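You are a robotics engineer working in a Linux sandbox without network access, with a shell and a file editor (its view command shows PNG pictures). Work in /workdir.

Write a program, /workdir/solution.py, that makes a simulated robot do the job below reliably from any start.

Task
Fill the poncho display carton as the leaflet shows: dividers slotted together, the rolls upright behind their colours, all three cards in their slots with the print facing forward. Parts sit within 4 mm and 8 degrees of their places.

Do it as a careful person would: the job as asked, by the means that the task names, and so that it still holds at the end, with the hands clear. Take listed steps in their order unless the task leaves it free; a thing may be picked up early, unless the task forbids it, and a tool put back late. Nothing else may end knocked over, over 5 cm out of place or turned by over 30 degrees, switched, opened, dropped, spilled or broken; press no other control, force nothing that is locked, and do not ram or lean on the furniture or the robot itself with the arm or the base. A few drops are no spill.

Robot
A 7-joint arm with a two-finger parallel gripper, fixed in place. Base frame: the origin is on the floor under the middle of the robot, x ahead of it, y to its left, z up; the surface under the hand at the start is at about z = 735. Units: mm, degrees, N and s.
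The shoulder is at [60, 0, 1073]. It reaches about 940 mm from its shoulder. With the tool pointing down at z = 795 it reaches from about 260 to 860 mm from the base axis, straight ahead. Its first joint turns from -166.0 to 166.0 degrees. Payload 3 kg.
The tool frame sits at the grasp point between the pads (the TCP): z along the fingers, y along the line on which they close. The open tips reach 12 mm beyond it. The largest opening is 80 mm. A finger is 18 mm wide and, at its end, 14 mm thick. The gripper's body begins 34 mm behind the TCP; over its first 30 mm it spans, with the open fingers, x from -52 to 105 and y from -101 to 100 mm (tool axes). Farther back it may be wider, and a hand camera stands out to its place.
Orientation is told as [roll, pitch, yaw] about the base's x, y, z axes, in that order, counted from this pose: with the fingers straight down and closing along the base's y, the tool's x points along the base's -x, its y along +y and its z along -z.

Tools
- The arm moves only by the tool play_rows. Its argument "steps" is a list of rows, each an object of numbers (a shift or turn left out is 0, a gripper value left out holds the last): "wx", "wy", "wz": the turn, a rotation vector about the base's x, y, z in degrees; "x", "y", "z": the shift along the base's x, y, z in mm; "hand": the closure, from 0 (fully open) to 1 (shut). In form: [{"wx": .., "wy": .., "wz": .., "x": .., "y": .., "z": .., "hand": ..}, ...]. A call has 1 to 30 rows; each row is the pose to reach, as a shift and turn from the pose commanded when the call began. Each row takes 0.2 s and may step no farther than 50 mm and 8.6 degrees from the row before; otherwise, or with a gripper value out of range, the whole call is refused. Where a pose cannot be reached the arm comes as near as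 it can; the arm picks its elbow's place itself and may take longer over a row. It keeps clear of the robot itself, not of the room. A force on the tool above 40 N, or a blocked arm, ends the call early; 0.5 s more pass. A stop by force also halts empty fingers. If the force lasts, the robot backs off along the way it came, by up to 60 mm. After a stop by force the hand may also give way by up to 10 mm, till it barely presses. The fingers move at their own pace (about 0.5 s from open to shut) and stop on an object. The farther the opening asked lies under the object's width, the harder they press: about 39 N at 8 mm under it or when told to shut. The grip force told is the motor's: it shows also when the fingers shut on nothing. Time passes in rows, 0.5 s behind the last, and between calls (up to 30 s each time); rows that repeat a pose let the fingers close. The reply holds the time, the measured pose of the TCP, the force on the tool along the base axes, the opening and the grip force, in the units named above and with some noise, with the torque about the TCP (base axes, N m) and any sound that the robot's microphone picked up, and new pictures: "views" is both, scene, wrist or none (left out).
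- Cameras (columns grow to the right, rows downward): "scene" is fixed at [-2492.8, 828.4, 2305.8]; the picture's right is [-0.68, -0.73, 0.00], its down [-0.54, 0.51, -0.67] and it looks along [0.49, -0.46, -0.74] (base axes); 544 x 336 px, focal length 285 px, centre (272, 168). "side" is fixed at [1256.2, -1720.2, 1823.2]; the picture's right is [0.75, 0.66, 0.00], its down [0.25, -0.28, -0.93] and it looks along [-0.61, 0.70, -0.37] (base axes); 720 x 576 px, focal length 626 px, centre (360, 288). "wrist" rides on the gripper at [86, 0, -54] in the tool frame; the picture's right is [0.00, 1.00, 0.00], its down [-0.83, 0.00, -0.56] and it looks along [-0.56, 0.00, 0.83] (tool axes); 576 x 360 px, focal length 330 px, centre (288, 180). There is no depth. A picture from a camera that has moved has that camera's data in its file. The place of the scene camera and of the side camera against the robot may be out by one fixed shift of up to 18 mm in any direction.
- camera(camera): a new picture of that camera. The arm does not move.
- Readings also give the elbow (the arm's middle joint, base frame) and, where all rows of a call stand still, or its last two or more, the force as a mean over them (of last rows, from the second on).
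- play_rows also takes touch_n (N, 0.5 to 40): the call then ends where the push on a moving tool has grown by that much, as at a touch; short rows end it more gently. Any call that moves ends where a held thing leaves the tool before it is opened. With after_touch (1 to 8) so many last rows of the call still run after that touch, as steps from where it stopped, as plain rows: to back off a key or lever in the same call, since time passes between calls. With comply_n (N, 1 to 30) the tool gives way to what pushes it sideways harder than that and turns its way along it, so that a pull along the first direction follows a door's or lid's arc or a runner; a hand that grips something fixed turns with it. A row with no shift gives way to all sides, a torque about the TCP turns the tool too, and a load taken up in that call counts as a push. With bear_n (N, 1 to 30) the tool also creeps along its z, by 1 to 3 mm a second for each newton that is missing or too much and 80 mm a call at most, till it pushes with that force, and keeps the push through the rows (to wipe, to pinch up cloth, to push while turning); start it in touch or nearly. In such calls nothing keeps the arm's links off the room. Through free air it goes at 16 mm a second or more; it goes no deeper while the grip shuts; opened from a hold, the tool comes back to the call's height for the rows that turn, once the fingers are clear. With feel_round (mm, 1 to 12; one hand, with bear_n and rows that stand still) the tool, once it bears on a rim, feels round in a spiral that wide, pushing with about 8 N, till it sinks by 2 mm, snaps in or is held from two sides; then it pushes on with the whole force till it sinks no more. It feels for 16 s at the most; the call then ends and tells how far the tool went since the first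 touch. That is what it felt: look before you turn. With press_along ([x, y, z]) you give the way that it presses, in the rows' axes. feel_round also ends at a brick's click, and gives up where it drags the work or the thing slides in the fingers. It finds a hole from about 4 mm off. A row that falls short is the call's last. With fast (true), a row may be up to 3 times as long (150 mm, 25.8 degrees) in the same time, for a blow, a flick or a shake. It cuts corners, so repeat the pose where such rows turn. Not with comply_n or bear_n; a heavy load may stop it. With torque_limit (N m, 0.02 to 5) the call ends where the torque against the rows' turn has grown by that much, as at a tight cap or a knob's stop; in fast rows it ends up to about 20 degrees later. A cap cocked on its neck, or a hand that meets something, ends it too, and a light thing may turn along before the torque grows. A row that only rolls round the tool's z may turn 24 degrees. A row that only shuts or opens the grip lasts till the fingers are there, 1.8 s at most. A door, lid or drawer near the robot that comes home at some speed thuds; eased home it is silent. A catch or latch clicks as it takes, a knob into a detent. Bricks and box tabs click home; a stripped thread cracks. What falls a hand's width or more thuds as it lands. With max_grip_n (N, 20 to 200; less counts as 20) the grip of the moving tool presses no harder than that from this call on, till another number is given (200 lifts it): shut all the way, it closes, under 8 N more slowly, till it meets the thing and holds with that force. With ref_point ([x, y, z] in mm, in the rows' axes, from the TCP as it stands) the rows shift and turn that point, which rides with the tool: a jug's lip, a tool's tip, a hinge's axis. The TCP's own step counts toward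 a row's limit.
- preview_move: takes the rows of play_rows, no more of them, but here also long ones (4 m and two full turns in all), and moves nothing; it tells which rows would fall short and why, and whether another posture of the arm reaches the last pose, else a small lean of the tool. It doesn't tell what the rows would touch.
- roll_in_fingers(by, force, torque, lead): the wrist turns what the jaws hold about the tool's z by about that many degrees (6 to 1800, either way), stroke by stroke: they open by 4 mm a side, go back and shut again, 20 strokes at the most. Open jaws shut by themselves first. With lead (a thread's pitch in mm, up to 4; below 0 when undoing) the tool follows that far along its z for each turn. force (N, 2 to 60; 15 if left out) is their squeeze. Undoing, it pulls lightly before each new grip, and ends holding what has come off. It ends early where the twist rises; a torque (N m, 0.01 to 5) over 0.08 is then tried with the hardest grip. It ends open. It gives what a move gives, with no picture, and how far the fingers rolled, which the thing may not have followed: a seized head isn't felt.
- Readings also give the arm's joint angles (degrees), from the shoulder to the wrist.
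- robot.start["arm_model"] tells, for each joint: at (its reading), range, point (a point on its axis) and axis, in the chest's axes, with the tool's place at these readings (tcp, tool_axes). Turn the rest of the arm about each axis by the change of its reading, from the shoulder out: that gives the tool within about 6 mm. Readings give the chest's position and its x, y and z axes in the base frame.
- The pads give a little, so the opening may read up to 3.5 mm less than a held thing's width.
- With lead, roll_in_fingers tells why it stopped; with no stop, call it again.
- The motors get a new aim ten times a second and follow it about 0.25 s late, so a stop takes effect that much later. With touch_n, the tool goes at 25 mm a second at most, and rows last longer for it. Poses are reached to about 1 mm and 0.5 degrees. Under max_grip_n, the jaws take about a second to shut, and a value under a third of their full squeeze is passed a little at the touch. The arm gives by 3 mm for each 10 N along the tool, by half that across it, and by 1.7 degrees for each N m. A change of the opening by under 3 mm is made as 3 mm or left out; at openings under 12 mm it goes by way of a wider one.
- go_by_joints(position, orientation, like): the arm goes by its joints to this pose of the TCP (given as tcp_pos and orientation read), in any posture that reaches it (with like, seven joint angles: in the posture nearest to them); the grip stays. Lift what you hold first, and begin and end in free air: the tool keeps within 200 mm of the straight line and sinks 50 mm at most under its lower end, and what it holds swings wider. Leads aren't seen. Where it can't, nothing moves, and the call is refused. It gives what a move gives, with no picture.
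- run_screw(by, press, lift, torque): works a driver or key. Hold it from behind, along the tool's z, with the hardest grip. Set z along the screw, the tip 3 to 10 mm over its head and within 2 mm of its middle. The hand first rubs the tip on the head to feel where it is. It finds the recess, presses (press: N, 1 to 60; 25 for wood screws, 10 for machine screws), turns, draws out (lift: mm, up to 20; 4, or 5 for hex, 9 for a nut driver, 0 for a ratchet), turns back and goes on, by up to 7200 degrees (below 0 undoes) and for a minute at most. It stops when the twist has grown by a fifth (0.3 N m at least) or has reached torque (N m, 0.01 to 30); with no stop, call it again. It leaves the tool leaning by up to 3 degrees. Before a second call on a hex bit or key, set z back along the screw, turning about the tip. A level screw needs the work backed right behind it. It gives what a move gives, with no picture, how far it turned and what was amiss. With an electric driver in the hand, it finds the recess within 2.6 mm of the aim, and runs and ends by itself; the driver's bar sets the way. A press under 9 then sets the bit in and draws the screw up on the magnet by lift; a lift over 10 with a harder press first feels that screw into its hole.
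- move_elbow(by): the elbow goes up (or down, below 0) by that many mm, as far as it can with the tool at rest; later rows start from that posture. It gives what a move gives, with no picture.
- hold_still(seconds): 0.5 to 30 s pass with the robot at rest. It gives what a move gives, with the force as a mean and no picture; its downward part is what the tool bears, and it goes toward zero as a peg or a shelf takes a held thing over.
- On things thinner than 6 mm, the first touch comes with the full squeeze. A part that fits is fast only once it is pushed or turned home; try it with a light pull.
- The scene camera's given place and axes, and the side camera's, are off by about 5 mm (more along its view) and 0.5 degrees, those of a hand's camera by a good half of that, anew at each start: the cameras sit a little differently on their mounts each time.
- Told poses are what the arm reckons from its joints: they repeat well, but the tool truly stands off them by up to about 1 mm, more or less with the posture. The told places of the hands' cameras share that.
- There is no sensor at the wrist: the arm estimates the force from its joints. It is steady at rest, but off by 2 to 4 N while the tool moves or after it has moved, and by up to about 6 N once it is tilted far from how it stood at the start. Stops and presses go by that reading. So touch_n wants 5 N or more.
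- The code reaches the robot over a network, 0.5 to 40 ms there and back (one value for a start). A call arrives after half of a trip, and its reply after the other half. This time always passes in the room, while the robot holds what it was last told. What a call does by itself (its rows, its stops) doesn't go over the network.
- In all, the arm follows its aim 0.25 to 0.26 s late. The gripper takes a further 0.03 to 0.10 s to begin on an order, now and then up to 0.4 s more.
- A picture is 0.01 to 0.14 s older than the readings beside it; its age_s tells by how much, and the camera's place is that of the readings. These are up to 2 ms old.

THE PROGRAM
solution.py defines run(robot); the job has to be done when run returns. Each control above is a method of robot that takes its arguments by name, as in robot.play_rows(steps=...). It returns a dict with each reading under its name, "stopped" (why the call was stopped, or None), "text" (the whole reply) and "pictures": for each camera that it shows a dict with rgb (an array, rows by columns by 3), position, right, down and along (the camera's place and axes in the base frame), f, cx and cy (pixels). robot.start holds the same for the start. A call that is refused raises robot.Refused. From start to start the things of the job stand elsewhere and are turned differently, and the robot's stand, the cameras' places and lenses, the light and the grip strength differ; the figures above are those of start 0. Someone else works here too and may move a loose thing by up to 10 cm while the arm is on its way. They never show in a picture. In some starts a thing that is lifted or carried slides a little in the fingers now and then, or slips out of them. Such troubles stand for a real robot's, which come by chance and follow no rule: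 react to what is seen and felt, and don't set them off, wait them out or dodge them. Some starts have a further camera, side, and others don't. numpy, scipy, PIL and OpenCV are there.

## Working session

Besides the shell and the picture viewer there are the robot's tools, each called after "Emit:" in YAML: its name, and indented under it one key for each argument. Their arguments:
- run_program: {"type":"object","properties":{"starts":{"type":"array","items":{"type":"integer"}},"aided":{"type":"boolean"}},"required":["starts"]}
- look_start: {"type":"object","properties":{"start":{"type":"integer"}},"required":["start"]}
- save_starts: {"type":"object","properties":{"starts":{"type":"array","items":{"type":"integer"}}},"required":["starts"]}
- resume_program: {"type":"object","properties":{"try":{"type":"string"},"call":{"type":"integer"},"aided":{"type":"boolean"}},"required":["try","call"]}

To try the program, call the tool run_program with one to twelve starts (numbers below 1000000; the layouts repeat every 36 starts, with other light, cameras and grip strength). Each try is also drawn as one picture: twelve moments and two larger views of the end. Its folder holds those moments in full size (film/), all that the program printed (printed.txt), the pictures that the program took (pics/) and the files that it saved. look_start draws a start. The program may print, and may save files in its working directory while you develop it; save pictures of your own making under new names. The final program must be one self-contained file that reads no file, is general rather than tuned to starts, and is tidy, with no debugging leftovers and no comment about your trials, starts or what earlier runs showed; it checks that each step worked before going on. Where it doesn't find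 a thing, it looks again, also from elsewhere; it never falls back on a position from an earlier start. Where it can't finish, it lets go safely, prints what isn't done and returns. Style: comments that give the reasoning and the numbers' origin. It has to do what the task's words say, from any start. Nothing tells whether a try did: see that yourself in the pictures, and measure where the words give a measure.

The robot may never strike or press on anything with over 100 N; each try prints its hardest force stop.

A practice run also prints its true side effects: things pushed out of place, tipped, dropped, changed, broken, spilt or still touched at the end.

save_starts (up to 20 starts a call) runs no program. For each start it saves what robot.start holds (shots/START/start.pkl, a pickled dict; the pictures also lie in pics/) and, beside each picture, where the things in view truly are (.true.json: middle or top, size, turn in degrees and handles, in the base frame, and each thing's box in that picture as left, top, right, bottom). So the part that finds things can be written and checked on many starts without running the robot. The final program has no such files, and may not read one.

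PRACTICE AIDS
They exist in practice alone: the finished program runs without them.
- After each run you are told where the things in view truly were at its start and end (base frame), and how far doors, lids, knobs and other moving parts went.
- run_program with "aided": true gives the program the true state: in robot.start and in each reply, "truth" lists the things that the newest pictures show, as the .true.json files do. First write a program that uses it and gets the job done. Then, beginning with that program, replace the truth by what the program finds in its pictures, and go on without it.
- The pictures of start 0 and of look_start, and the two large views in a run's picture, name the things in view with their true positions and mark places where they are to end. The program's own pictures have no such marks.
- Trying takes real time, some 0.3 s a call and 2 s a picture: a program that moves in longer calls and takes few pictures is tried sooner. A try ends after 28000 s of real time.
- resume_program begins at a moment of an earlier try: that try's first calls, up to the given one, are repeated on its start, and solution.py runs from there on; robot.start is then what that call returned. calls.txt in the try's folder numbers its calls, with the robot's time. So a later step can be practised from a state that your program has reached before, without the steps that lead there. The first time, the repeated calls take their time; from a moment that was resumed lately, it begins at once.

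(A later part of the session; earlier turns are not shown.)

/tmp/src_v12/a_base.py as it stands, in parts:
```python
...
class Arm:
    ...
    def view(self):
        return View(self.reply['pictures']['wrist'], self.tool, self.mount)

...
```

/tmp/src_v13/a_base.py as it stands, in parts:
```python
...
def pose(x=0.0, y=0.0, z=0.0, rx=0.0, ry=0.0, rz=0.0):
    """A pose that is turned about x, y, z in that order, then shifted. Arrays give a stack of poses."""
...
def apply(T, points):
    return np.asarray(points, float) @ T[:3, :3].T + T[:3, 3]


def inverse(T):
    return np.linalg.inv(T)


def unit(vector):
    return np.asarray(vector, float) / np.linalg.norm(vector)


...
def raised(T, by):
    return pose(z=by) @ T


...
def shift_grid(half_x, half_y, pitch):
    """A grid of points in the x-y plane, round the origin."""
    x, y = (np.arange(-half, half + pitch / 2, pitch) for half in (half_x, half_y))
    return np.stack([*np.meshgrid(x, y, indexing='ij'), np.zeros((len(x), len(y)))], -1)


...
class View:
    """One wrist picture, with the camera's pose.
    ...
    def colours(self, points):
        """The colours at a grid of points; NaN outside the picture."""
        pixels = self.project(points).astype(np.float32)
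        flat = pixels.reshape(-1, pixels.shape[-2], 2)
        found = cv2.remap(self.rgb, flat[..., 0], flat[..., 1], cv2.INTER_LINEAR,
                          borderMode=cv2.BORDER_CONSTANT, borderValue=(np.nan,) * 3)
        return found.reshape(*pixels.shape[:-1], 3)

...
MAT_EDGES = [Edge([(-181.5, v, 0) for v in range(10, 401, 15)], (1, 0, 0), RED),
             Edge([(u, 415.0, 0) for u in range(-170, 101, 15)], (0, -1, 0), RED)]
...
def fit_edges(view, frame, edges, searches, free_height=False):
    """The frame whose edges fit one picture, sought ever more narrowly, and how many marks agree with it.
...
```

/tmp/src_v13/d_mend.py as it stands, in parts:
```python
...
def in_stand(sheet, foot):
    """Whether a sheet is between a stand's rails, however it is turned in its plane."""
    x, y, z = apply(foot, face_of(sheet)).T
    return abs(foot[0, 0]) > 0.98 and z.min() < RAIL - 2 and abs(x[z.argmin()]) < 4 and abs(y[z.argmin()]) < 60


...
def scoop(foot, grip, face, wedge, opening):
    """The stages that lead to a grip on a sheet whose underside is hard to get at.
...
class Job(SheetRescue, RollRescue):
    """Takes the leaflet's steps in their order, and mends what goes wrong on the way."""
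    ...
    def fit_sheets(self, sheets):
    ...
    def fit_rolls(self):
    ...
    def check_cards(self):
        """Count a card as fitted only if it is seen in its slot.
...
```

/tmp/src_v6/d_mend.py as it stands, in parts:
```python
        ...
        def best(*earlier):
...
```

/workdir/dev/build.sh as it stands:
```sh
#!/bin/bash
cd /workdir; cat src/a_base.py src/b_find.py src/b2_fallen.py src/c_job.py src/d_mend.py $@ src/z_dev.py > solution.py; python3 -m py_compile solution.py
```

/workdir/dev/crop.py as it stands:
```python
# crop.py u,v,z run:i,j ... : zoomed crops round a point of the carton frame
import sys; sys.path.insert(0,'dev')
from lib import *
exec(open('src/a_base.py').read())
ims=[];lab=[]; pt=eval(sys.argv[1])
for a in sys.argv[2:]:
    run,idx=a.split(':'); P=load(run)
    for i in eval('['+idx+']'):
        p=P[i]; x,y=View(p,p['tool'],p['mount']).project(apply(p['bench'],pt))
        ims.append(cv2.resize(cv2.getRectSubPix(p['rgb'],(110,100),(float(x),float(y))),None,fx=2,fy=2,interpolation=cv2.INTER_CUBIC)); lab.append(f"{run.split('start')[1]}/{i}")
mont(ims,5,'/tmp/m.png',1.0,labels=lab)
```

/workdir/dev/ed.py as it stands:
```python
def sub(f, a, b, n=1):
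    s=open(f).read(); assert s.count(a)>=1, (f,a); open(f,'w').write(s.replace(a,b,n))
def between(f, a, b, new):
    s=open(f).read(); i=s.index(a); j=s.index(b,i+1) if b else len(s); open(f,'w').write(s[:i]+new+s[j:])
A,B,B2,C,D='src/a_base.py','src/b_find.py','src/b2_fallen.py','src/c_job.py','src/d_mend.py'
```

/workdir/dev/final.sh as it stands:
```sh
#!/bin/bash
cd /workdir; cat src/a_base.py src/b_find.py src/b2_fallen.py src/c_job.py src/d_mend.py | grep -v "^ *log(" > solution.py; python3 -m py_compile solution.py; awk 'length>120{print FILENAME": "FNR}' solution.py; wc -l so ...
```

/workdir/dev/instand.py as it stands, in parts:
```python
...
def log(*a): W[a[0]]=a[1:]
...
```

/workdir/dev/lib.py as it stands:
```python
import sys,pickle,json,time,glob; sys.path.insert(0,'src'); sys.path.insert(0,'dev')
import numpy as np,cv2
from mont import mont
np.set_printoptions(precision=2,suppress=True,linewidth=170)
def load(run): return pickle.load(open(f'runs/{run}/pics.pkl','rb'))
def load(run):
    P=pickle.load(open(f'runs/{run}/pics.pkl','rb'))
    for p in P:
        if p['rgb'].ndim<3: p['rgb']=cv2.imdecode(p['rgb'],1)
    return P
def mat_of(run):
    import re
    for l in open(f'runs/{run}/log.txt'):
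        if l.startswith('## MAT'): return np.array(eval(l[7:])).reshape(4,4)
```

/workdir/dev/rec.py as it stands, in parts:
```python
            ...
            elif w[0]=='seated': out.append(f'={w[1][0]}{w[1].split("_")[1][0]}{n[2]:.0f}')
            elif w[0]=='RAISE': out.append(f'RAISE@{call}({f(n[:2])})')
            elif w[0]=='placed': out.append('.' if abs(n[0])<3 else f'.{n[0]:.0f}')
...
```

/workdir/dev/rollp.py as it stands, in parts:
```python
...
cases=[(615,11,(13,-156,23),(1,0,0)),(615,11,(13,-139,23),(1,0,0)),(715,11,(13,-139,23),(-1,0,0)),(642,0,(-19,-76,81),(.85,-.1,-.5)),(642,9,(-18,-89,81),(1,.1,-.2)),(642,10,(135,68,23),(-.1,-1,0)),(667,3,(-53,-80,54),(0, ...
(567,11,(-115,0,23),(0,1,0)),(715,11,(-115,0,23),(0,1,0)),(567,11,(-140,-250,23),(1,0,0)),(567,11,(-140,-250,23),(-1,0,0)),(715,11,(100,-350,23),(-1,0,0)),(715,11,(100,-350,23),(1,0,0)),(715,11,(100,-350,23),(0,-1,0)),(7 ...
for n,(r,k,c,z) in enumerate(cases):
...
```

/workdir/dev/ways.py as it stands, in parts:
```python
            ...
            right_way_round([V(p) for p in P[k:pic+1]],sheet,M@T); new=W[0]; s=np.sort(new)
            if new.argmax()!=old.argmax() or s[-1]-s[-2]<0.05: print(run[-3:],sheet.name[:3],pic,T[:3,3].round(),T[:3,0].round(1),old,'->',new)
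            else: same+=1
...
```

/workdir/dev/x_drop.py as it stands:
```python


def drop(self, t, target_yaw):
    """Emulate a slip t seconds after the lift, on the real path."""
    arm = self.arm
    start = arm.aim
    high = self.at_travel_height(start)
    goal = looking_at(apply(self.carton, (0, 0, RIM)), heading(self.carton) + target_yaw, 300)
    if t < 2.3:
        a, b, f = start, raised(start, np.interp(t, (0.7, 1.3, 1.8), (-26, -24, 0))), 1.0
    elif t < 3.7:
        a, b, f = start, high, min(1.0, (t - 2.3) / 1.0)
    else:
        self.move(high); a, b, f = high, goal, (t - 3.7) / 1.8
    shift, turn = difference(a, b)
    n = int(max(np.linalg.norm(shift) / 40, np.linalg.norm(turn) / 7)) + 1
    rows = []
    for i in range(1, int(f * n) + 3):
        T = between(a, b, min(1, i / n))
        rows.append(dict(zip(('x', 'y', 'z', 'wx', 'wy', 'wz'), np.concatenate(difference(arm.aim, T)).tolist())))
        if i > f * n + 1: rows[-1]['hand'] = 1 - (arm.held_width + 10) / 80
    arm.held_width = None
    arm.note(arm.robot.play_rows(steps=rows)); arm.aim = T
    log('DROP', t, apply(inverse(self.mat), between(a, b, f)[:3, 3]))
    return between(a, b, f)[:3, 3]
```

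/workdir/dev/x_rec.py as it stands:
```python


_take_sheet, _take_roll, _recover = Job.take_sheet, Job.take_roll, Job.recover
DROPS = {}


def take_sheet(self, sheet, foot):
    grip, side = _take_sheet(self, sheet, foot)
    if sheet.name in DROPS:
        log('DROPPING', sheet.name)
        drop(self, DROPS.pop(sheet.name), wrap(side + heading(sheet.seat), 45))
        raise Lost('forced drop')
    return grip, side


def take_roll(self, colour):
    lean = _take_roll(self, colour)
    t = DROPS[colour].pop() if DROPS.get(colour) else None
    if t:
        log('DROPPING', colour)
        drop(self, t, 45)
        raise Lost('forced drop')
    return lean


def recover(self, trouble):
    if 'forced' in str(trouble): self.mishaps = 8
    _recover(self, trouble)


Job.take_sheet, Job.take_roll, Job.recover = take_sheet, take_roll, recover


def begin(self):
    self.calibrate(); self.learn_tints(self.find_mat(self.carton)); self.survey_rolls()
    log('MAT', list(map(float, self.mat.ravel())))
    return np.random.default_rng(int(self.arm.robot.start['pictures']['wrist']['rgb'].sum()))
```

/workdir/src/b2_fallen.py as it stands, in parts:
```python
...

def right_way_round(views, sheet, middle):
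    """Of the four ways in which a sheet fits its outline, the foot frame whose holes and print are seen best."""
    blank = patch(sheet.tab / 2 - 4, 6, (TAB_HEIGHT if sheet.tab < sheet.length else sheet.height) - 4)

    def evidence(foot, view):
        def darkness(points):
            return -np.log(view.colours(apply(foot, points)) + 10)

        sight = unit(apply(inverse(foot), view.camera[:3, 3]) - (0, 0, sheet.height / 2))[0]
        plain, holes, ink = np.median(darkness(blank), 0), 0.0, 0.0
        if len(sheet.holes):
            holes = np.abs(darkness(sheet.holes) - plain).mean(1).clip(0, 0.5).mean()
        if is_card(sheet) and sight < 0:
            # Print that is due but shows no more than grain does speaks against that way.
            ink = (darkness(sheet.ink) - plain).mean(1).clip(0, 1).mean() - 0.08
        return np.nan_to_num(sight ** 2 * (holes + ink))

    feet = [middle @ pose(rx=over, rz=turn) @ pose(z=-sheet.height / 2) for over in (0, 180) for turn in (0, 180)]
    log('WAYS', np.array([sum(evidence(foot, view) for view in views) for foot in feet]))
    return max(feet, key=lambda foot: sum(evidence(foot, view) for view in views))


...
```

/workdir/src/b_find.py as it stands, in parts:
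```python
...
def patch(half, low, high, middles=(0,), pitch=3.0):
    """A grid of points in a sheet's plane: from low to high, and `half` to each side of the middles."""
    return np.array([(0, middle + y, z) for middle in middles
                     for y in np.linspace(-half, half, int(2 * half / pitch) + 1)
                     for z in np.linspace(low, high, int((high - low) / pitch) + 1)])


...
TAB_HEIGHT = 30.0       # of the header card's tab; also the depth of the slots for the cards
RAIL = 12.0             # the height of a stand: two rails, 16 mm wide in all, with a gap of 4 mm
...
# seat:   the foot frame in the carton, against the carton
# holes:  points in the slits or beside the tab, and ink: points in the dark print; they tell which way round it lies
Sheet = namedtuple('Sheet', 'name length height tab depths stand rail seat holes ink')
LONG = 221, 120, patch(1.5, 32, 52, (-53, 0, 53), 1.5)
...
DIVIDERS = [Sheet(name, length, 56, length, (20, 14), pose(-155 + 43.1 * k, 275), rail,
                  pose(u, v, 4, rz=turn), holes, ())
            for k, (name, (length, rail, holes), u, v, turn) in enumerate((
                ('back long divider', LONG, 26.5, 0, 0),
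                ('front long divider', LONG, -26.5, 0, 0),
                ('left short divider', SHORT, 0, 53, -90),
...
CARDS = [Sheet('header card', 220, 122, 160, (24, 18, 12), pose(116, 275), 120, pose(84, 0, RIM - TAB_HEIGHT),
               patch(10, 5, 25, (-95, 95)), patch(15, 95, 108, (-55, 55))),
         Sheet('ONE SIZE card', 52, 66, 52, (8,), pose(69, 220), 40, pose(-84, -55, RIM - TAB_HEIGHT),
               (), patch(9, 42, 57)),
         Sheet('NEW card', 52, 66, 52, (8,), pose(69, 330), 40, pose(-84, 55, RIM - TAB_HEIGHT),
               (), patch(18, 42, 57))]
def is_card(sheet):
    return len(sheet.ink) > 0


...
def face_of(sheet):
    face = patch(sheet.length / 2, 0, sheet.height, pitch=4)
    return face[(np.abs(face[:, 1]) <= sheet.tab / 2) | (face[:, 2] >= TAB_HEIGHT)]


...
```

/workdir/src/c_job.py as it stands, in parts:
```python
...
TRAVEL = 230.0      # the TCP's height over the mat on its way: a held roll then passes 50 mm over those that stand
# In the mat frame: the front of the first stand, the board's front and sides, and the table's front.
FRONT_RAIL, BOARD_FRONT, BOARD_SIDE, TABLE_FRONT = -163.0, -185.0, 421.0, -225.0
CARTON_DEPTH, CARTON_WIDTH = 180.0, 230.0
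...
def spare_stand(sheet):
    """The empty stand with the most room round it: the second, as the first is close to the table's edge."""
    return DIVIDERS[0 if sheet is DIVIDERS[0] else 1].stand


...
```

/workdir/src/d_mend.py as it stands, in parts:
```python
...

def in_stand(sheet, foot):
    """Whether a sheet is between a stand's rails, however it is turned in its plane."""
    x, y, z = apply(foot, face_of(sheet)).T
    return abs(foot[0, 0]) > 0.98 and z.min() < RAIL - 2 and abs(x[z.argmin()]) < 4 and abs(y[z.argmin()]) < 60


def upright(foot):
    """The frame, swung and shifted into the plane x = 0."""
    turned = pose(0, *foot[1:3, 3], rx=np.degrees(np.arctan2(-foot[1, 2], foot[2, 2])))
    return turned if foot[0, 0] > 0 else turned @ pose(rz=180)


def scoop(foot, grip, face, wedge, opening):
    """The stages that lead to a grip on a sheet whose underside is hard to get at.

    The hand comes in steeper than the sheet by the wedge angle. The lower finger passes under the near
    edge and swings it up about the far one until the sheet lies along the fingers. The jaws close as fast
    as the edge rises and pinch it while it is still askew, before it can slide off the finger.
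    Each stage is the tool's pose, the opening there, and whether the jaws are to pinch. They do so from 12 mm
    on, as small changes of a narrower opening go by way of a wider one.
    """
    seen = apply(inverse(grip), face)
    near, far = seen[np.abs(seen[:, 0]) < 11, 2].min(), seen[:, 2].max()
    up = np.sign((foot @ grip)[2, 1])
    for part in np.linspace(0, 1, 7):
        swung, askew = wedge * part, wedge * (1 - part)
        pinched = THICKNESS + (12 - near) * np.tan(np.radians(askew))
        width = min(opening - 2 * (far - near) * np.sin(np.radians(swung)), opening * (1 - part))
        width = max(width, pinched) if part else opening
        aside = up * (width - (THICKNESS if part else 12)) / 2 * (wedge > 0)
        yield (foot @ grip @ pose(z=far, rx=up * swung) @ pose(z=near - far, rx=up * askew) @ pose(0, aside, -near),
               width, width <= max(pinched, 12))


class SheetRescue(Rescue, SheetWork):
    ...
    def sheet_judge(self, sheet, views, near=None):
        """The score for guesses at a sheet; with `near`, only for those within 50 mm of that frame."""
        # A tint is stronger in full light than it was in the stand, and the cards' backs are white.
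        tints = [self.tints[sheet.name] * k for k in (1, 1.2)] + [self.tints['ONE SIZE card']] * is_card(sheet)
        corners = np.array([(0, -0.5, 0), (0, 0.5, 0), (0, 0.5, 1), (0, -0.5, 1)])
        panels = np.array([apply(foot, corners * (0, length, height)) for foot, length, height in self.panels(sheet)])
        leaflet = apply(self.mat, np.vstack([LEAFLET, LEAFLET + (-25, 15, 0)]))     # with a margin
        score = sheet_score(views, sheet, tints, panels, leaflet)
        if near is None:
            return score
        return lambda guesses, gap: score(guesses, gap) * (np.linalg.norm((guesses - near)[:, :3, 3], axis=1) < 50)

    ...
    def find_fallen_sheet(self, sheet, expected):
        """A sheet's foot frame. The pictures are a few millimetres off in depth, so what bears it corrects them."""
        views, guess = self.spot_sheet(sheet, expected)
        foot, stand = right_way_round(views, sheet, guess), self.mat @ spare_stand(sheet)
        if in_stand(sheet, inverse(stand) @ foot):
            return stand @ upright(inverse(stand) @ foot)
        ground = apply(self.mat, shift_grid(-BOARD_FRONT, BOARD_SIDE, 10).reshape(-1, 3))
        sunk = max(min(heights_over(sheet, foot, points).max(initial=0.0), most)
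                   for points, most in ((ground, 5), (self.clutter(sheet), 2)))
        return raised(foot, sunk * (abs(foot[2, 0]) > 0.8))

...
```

```bash
cd /workdir && python3 - <<'EOF'
exec(open('dev/ed.py').read())
sub(B, "patch(15, 95, 108, (-55, 55))),", "patch(22, 40, 55, (-60, 60))),")
sub(B, "(), patch(9, 42, 57)),", "(), patch(18, 42, 57)),")
sub(B, "# holes:  points in the slits or beside the tab, and ink: points in the dark print; they tell which way round it lies", "# holes:  points in the slits or beside the tab, and text: six rows across its lettering; they tell how it lies")
sub(B, "seat holes ink')", "seat holes text')")
sub(B, "len(sheet.ink) > 0", "len(sheet.text) > 0")
between(B2, 'def right_way_round(', '    feet = [', '''def right_way_round(views, sheet, middle):
    """Of the four ways in which a sheet fits its outline, the foot frame whose holes and lettering are seen best."""
    def evidence(foot, view):
        def levels(points):
            return np.log(view.colours(apply(foot, points)) + 10)

        sight = unit(apply(inverse(foot), view.camera[:3, 3]) - (0, 0, sheet.height / 2))[0]
        holes = text = 0.0
        if len(sheet.holes):
            holes = np.abs(levels(sheet.holes) - np.median(levels(face_of(sheet)), 0)).mean(1).clip(0, 0.5).mean()
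        if is_card(sheet) and sight < 0:
            # Lettering varies along its rows, which shade doesn't. No more than grain speaks against that way.
            text = levels(sheet.text).mean(1).reshape(-1, 6).std(0).mean() - 0.05
        return np.nan_to_num(sight ** 2 * (holes + text))

''')
between(D, 'def in_stand(', 'def scoop(', '''def in_stand(sheet, foot):
    """Whether a sheet is between a stand's rails, however it is turned in its plane; on them it would topple."""
    x, y, z = apply(foot, face_of(sheet)).T
    return abs(foot[0, 0]) > 0.98 and z.min() < RAIL + 4 and abs(x[z.argmin()]) < 4 and abs(y[z.argmin()]) < 60


def upright(sheet, foot):
    """The foot frame, swung and shifted until the sheet stands on the level z = 0 in the plane x = 0."""
    turned = pose(0, foot[1, 3], rx=np.degrees(np.arctan2(-foot[1, 2], foot[2, 2])), rz=0) @ pose(rz=180 * (foot[0, 0] < 0))
    return raised(turned, -apply(turned, face_of(sheet))[:, 2].min())


''')
sub(D, "turned = pose(0, foot[1, 3], rx=np.degrees(np.arctan2(-foot[1, 2], foot[2, 2])), rz=0) @ pose(rz=180 * (foot[0, 0] < 0))", "turned = pose(0, foot[1, 3], rx=np.degrees(np.arctan2(-foot[1, 2], foot[2, 2]))) @ pose(rz=180 * (foot[0, 0] < 0))")
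sub(D, '''        foot, stand = right_way_round(views, sheet, guess), self.mat @ spare_stand(sheet)
        if in_stand(sheet, inverse(stand) @ foot):
            return stand @ upright(inverse(stand) @ foot)
''', '''        stand, to_middle = self.mat @ spare_stand(sheet), pose(z=sheet.height / 2)
        foot = inverse(stand) @ guess @ inverse(to_middle)
        if in_stand(sheet, foot):       # the rails hide its foot, so it is seen too high
            return right_way_round(views, sheet, stand @ upright(sheet, foot) @ to_middle)
        foot = right_way_round(views, sheet, guess)
''')
sub(D, "and the cards' backs are white.", "and the header's back is white.")
sub(D, "[self.tints['ONE SIZE card']] * is_card(sheet)", "[self.tints['ONE SIZE card']] * (sheet is CARDS[0])")
EOF
python3 dev/instand.py 143:260 147: 148:223 149: 150: 151: 152:336 153:124 | cut -c5-; python3 dev/ways.py 031_start140 031_start145 033 | grep hea | cut -c1-110 | head -12
```

```text
start143:260 ONE 0.48 mid [ 0. -7. 33.] z [ 0.  0. -1.] x [-1. -0. -0.] [ 0.03 -0.01 -0.02 -0.01] regrips 2
start147:245 ONE 0.52 mid [-0. -5. 33.] z [-0. -0.  1.] x [ 1. -0. -0.] [-0.01  0.08 -0.01 -0.01] regrips 0
start147:273 ONE 0.50 mid [-0.  2. 27.] z [-0. -1. -0.] x [1. 0. 0.] [0.03 0.01 0.03 0.11] regrips 1
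start148:223 ONE 0.46 mid [-0.  1. 33.] z [-0. -0.  1.] x [ 1. -0. -0.] [-0.01  0.11 -0.01 -0.02] regrips 0
start149:275 ONE 0.51 mid [ 0. 10. 34.] z [ 0. -0.  1.] x [ 1. -0.  0.] [-0.01 -0.    0.05 -0.01] regrips 0
start149:289 ONE 0.49 mid [ 0. -0. 33.] z [ 0. -0.  1.] x [ 1. -0.  0.] [ 0.03 -0.01 -0.01 -0.01] regrips 0
start149:303 ONE 0.49 mid [ 0. -0. 28.] z [ 0.  -1.   0.1] x [1. 0. 0.] [0.09 0.05 0.03 0.03] regrips 1
start150:346 ONE 0.48 mid [ 0. -6. 34.] z [-0. -0. -1.] x [ 1. -0.  0.] [-0.01 -0.02 -0.01  0.07] regrips 2
start150:360 ONE 0.49 mid [-0.  9. 29.] z [-0.   1.   0.1] x [ 1. -0.  0.] [0.03 0.1  0.03 0.02] regrips 1
start151:253 NEW 0.56 mid [-0.  4. 28.] z [-0. -1. -0.] x [ 1. -0.  0.] [-0.    0.02  0.11  0.03] regrips 1
start151:267 NEW 0.56 mid [-0. -4. 33.] z [0. 0. 1.] x [ 1. -0.  0.] [-0.01  0.06 -0.01 -0.02] regrips 0
start152:336 ONE 0.47 mid [-0. -2. 33.] z [ 0. -0.  1.] x [-1.  0.  0.] [-0.02  0.07 -0.02 -0.01] regrips True
start153:124 ONE 0.49 mid [-0.  1. 28.] z [-0.  -1.  -0.1] x [-1.  0.  0.] [0.03 0.09 0.03 0.03] regrips 1
140 hea 158 [-109.  278.   56.] [-1.   0.   0.1] [0.46 0.77 0.65 0.78] -> [0.37 0.77 0.32 0.46]
140 hea 172 [-105.  274.  120.] [ 1.  0. -0.] [0.81 0.57 0.75 0.48] -> [0.16 0.15 0.15 0.14]
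159 hea 149 [-112.  272.   60.] [1. 0. 0.] [0.31 0.19 0.35 0.26] -> [0.33 0.17 0.17 0.16]
159 hea 166 [  0. 275.  41.] [ 0.4  0.  -0.9] [3.8  2.62 5.23 3.32] -> [3.69 2.38 1.71 1.77]
159 hea 173 [-111.  275.   60.] [-1. -0.  0.] [0.3  0.36 0.35 0.53] -> [0.22 0.35 0.35 0.38]
159 hea 187 [-110.  273.   61.] [-1. -0.  0.] [0.49 0.52 0.57 0.68] -> [0.58 0.51 0.66 0.51]
159 hea 201 [-110.  273.   61.] [ 1. -0. -0.] [0.52 0.48 0.69 0.58] -> [0.5  0.58 0.51 0.67]
159 hea 215 [-110.  273.   61.] [-1. -0.  0.] [0.48 0.52 0.56 0.67] -> [0.57 0.51 0.66 0.51]
159 hea 229 [-110.  273.   61.] [-1.  0.  0.] [0.49 0.52 0.58 0.68] -> [0.59 0.52 0.68 0.52]
159 hea 243 [-110.  273.   61.] [-1.  0.  0.] [0.5  0.53 0.59 0.68] -> [0.59 0.52 0.67 0.52]
159 hea 257 [-110.  273.   60.] [-1.  0.  0.] [0.5  0.52 0.58 0.68] -> [0.58 0.5  0.67 0.51]
159 hea 271 [-111.  275.   61.] [-1. -0.  0.] [0.48 0.51 0.57 0.67] -> [0.58 0.49 0.67 0.52]
```

```bash
cd /workdir && python3 dev/crop.py -113,275,35 031_start143:257,260 032_start147:270,273 032_start148:220,223 032_start149:286,289,300,303 032_start150:343,346,357,360 032_start151:250,253,264,267 032_start152:333,336
```

```text
(no output)
```

View /tmp/m.png

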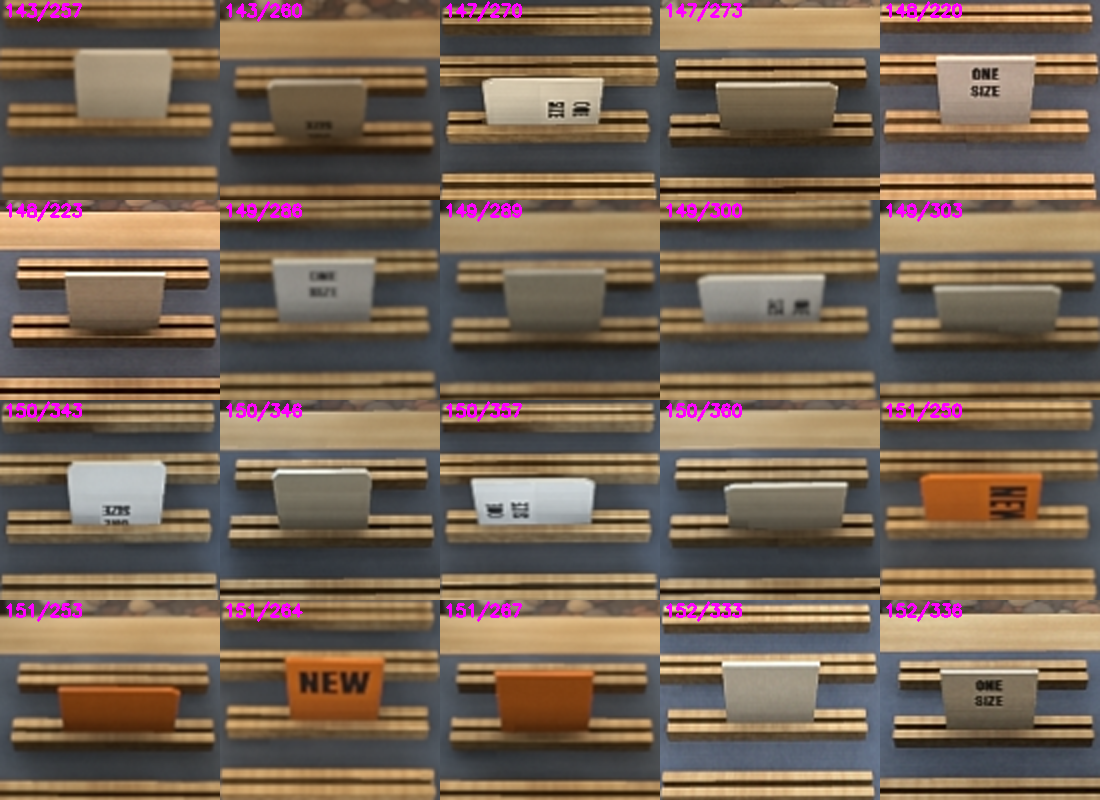

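```bash
cd /workdir && python3 - <<'EOF'
exec(open('dev/ed.py').read())
sub(B2, '''seen best."""
    def evidence(foot, view):''', '''seen best."""
    blank = patch(sheet.tab / 2 - 4, 6, (TAB_HEIGHT if sheet.tab < sheet.length else sheet.height) - 4)

    def evidence(foot, view):''')
sub(B2, "np.median(levels(face_of(sheet)), 0)", "np.median(levels(blank), 0)")
EOF
sed -i 's/if new.argmax()!=old.argmax() or s\[-1\]-s\[-2\]<0.05:/if sheet is CARDS[0]:/' dev/ways.py; python3 dev/ways.py 031_start140 031_start145 033 | grep hea | cut -c1-110 | head -12; grep -n "BOARD_SIDE\|BOARD_FRONT" src/*.py | cut -c1-150; python3 - <<'EOF'
import sys; sys.path.insert(0,'dev')
from lib import *
exec(''.join(open('src/'+f).read() for f in ('a_base.py',)))
P=load('033_start158'); p=P[94]; v=View(p,p['tool'],p['mount'])
M,a=fit_edges(View(P[9],P[9]['tool'],P[9]['mount']),P[9]['bench'],MAT_EDGES,(12.,2.)); print(P[9]['name'],a)
for u in (125,130,135,140,145): print(u, v.colours(apply(M,[[u,-330,0]])))
for w in (-405,-410,-415,-420,-425): print(w, v.colours(apply(M,[[50,w,0]])))
EOF
```

```text
140 hea 144 [ 93. 279.  41.] [ 0.7 -0.   0.7] [ 1.6   1.46  0.1  -0.02] -> [ 1.61  1.5   0.09 -0.02]
140 hea 158 [-109.  278.   56.] [-1.   0.   0.1] [0.46 0.77 0.65 0.78] -> [0.61 1.01 0.16 0.3 ]
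140 hea 172 [-105.  274.  120.] [ 1.  0. -0.] [0.81 0.57 0.75 0.48] -> [0.78 0.49 0.39 0.36]
140 hea 181 [-116.  260.   61.] [1.  0.  0.1] [0.27 0.16 0.22 0.17] -> [0.27 0.13 0.07 0.04]
145 hea 103 [119. 272.  31.] [0.6 0.  0.8] [1.35 1.25 0.18 0.08] -> [1.31 1.21 0.12 0.05]
145 hea 112 [-116.  275.   61.] [-1.  -0.  -0.1] [0.15 0.27 0.18 0.26] -> [0.16 0.3  0.06 0.07]
159 hea 142 [-94. -62.  60.] [ 1.   0.  -0.3] [0.78 0.63 0.76 0.65] -> [0.91 0.79 0.31 0.43]
159 hea 149 [-112.  272.   60.] [1. 0. 0.] [0.31 0.19 0.35 0.26] -> [0.41 0.25 0.06 0.05]
159 hea 166 [  0. 275.  41.] [ 0.4  0.  -0.9] [3.8  2.62 5.23 3.32] -> [4.69 3.39 0.6  0.66]
159 hea 173 [-111.  275.   60.] [-1. -0.  0.] [0.3  0.36 0.35 0.53] -> [0.28 0.41 0.14 0.16]
159 hea 187 [-110.  273.   61.] [-1. -0.  0.] [0.49 0.52 0.57 0.68] -> [0.63 0.56 0.43 0.29]
159 hea 201 [-110.  273.   61.] [ 1. -0. -0.] [0.52 0.48 0.69 0.58] -> [0.55 0.63 0.27 0.42]
src/c_job.py:7:FRONT_RAIL, BOARD_FRONT, BOARD_SIDE, TABLE_FRONT = -163.0, -185.0, 421.0, -225.0
src/c_job.py:84:                  + [(self.mat @ pose(BOARD_FRONT, z=-TABLE_TO_MAT), 2 * BOARD_SIDE, TABLE_TO_MAT),
src/c_job.py:101:        off_board = np.max([z, BOARD_FRONT - u, np.abs(v) - BOARD_SIDE], 0)
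src/d_mend.py:240:        ground = apply(self.mat, shift_grid(-BOARD_FRONT, BOARD_SIDE, 10).reshape(-1, 3))
src/d_mend.py:372:            safe = partial(self.push_sheet, sheet, foot, FRONT_RAIL + 5 if z > 5 else BOARD_FRONT + 6, (50, 25, 12))
src/d_mend.py:480:            if (abs(foot[2, 2]) < 0.3 and min(free[1:]) > min(free[0] - 1, 6) and u > BOARD_FRONT + 30
src/d_mend.py:481:                    and abs(v) < BOARD_SIDE - 60 and self.plan_raising(pose(*shift) @ foot, clutter)):
find_mat_at 19
125 [[75.14 82.63 90.11]]
130 [[73.36 80.31 87.06]]
135 [[72.43 78.7  85.49]]
140 [[110.41  93.65  77.08]]
145 [[122.62  96.16  61.  ]]
-405 [[ 85.03  92.74 101.87]]
-410 [[84.56 90.12 99.02]]
-415 [[166.78 136.92 103.47]]
-420 [[147.72 118.92  78.36]]
-425 [[166.08 133.98  89.02]]
```

```bash
cd /workdir && cat > /tmp/h.py <<'EOF'
import sys; sys.path.insert(0,'dev')
from lib import *
exec(''.join(open('src/'+f).read() for f in ('a_base.py','b_find.py')))
P=load('033_start159'); V=lambda p:View(p,p['tool'],p['mount'])
M,a=fit_edges(V(P[9]),P[9]['bench'],MAT_EDGES,(12.,2.)); s=CARDS[0]
for turn in (0,180):
    foot=M@pose(-110.3,273.5,61)@pose(rx=180,rz=turn)@pose(z=-61)
    for i in range(178,188):
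        v=V(P[i]); sight=unit(apply(inverse(foot), v.camera[:3, 3]) - (0, 0, 61))[0]
        if sight<0:
            l=np.log(v.colours(apply(foot,s.text))+10).mean(1).reshape(-1,6)
            print(turn,i,round(sight**2,2),l.std(0).mean().round(2),np.abs(np.diff(l,axis=0)).mean().round(2),np.median(np.abs(l-np.median(l,0)),0).mean().round(2))
EOF
python3 /tmp/h.py
```

```text
0 179 0.04 nan nan nan
0 183 0.1 0.23 0.17 0.11
0 184 0.38 0.28 0.31 0.22
0 185 0.01 0.06 0.07 0.05
0 186 0.0 0.1 0.02 0.02
180 178 0.13 nan nan nan
180 180 0.1 0.03 0.01 0.02
180 181 0.1 0.02 0.0 0.01
180 182 0.59 0.38 0.04 0.38
180 187 0.38 0.01 0.01 0.01
```

```bash
cd /workdir && python3 - <<'EOF'
exec(open('dev/ed.py').read())
sub(B2, '''            # Lettering varies along its rows, which shade doesn't. No more than grain speaks against that way.
            text = levels(sheet.text).mean(1).reshape(-1, 6).std(0).mean() - 0.05
''', '''            # Lettering varies within 6 mm along its rows, which shade doesn't. Mere grain speaks against that way.
            rows = levels(sheet.text).mean(1).reshape(-1, 6)
            text = np.abs(rows[2:] - rows[:-2]).mean() - 0.04
''')
sub(C, '''# In the mat frame: the front of the first stand, the board's front and sides, and the table's front.
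FRONT_RAIL, BOARD_FRONT, BOARD_SIDE, TABLE_FRONT = -163.0, -185.0, 421.0, -225.0''', '''# In the mat frame: the front of the first stand, the board's front, back and sides, and the table's front.
FRONT_RAIL, BOARD_FRONT, BOARD_BACK, BOARD_SIDE, TABLE_FRONT = -163.0, -185.0, 145.0, 421.0, -225.0''')
sub(C, "np.max([z, BOARD_FRONT - u, np.abs(v) - BOARD_SIDE], 0)", "np.max([z, BOARD_FRONT - u, u - BOARD_BACK, np.abs(v) - BOARD_SIDE], 0)")
sub(D, "        ground = apply(self.mat, shift_grid(-BOARD_FRONT, BOARD_SIDE, 10).reshape(-1, 3))\n", "        ground = apply(self.mat @ pose((BOARD_FRONT + BOARD_BACK) / 2),\n                       shift_grid((BOARD_BACK - BOARD_FRONT) / 2, BOARD_SIDE, 10).reshape(-1, 3))\n")
EOF
python3 dev/ways.py 031_start140 031_start145 033 | grep hea | cut -c1-110 | head -12 | cut -d'>' -f2 | tr '\n' ' '; python3 dev/instand.py 143:260 147: 148:223 149: 150: 151: 152:336 153:124 | cut -c10- | sed 's/mid.*] z/z/'
sed -i 's/(642,9,(-19,-76,81),(.85,-.1,-.5))\]/(642,9,(-19,-76,81),(.85,-.1,-.5)),(642,11,(166,-249,18),(-.67,.74,.08)),(642,11,(173,-248,14),(-.72,.7,.02)),(642,11,(170,-300,12),(0,1,0)),(715,11,(170,-300,12),(0,1,0)),(615,11,(0,-450,12),(1,0,0)),(715,11,(0,-450,12),(-1,0,0))]/' dev/rollp.py; python3 dev/rollp.py 23 24 25 26 27 28
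```

```text
 [ 1.61  1.5   0.09 -0.02]  [0.59 0.95 0.16 0.22]  [0.73 0.47 0.37 0.33]  [0.27 0.13 0.06 0.05]  [1.31 1.22 0.12 0.04]  [0.16 0.31 0.06 0.08]  [0.92 0.75 0.28 0.36]  [0.42 0.24 0.05 0.04]  [4.73 3.39 0.54 0.66]  [0.28 0.39 0.13 0.16]  [0.46 0.55 0.26 0.29]  [0.55 0.46 0.27 0.25] 143:260 ONE 0.48 z [ 0.  0. -1.] x [-1. -0. -0.] [ 0.03 -0.01 -0.01 -0.01] regrips 2
147:245 ONE 0.52 z [-0. -0.  1.] x [ 1. -0. -0.] [-0.01  0.07 -0.01 -0.01] regrips 0
147:273 ONE 0.50 z [-0. -1. -0.] x [1. 0. 0.] [0.01 0.   0.01 0.11] regrips 1
148:223 ONE 0.46 z [-0. -0.  1.] x [ 1. -0. -0.] [-0.01  0.12 -0.01 -0.01] regrips 0
149:275 ONE 0.51 z [ 0. -0.  1.] x [ 1. -0.  0.] [-0.01 -0.    0.05 -0.01] regrips 0
149:289 ONE 0.49 z [ 0. -0.  1.] x [ 1. -0.  0.] [ 0.03 -0.01 -0.01 -0.01] regrips 0
149:303 ONE 0.49 z [ 0.  -1.   0.1] x [1. 0. 0.] [0.06 0.02 0.01 0.01] regrips 1
150:346 ONE 0.48 z [-0. -0. -1.] x [ 1. -0.  0.] [-0.01 -0.01 -0.01  0.07] regrips 2
150:360 ONE 0.49 z [-0.   1.   0.1] x [ 1. -0.  0.] [0.01 0.07 0.01 0.  ] regrips 1
151:253 NEW 0.56 z [-0. -1. -0.] x [ 1. -0.  0.] [-0.    0.01  0.15  0.02] regrips 1
151:267 NEW 0.56 z [0. 0. 1.] x [ 1. -0.  0.] [-0.01  0.08 -0.   -0.01] regrips 0
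152:336 ONE 0.47 z [ 0. -0.  1.] x [-1.  0.  0.] [-0.01  0.07 -0.01 -0.01] regrips True
153:124 ONE 0.49 z [-0.  -1.  -0.1] x [-1.  0.  0.] [0.01 0.07 0.01 0.01] regrips 1
23 642 [-0.67  0.74  0.08] [ 166. -249.   18.] >-22,-20 z54> [ 147. -266.   18.] RAISE 45 78.0 False 62 [ 0.42 -0.49 -0.76] 9
24 642 [-0.72  0.7   0.02] [ 173. -248.   14.] >-56,-57 z51> [ 121. -302.   14.] RAISE 90 30 True 62 [-0.03 -0.   -1.  ] 10
25 642 [0. 1. 0.] [ 170. -300.   12.] >-55,-0 z49> [ 120. -300.   12.] RAISE 90 85 False 62 [-0.18 -0.   -0.98] 19
26 715 [0. 1. 0.] [ 170. -300.   12.] STUCK 25
27 615 [1. 0. 0.] [   0. -450.   12.] RAISE 90 78.0 True 62 [-0.    0.15 -0.99] 0
28 715 [-1.  0.  0.] [   0. -450.   12.] RAISE 75 78.0 False 62 [ 0.26  0.15 -0.95] 0
```

```bash
cd /workdir && cat > dev/x_c.py <<'EOF'


def do(self):
    rng = begin(self)
    for k in rng.choice(3, 2, replace=False): DROPS[CARDS[k].name] = rng.uniform(2.8, 5.0)
    self.fit_sheets(DIVIDERS); self.fit_rolls(); self.fit_sheets(CARDS); self.check_cards()
Job.do = do
EOF
sed -i "s/            elif w\[0\]=='RAISE'/            elif w[0]=='tap':\n                if 'False' in l: out.append(f't{n[0]:.1f}:{n[-1]:.0f}')\n            elif w[0]=='RAISE'/" dev/rec.py
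dev/final.sh; python3 dev/names.py | grep -v "unused local"; cp -r src /tmp/src_v14; dev/build.sh dev/x_drop.py dev/x_rec.py dev/x_c.py
```

```text
1911 solution.py
unused globals {'run', 'Cell'}
unused methods set()
unused attrs set()
```

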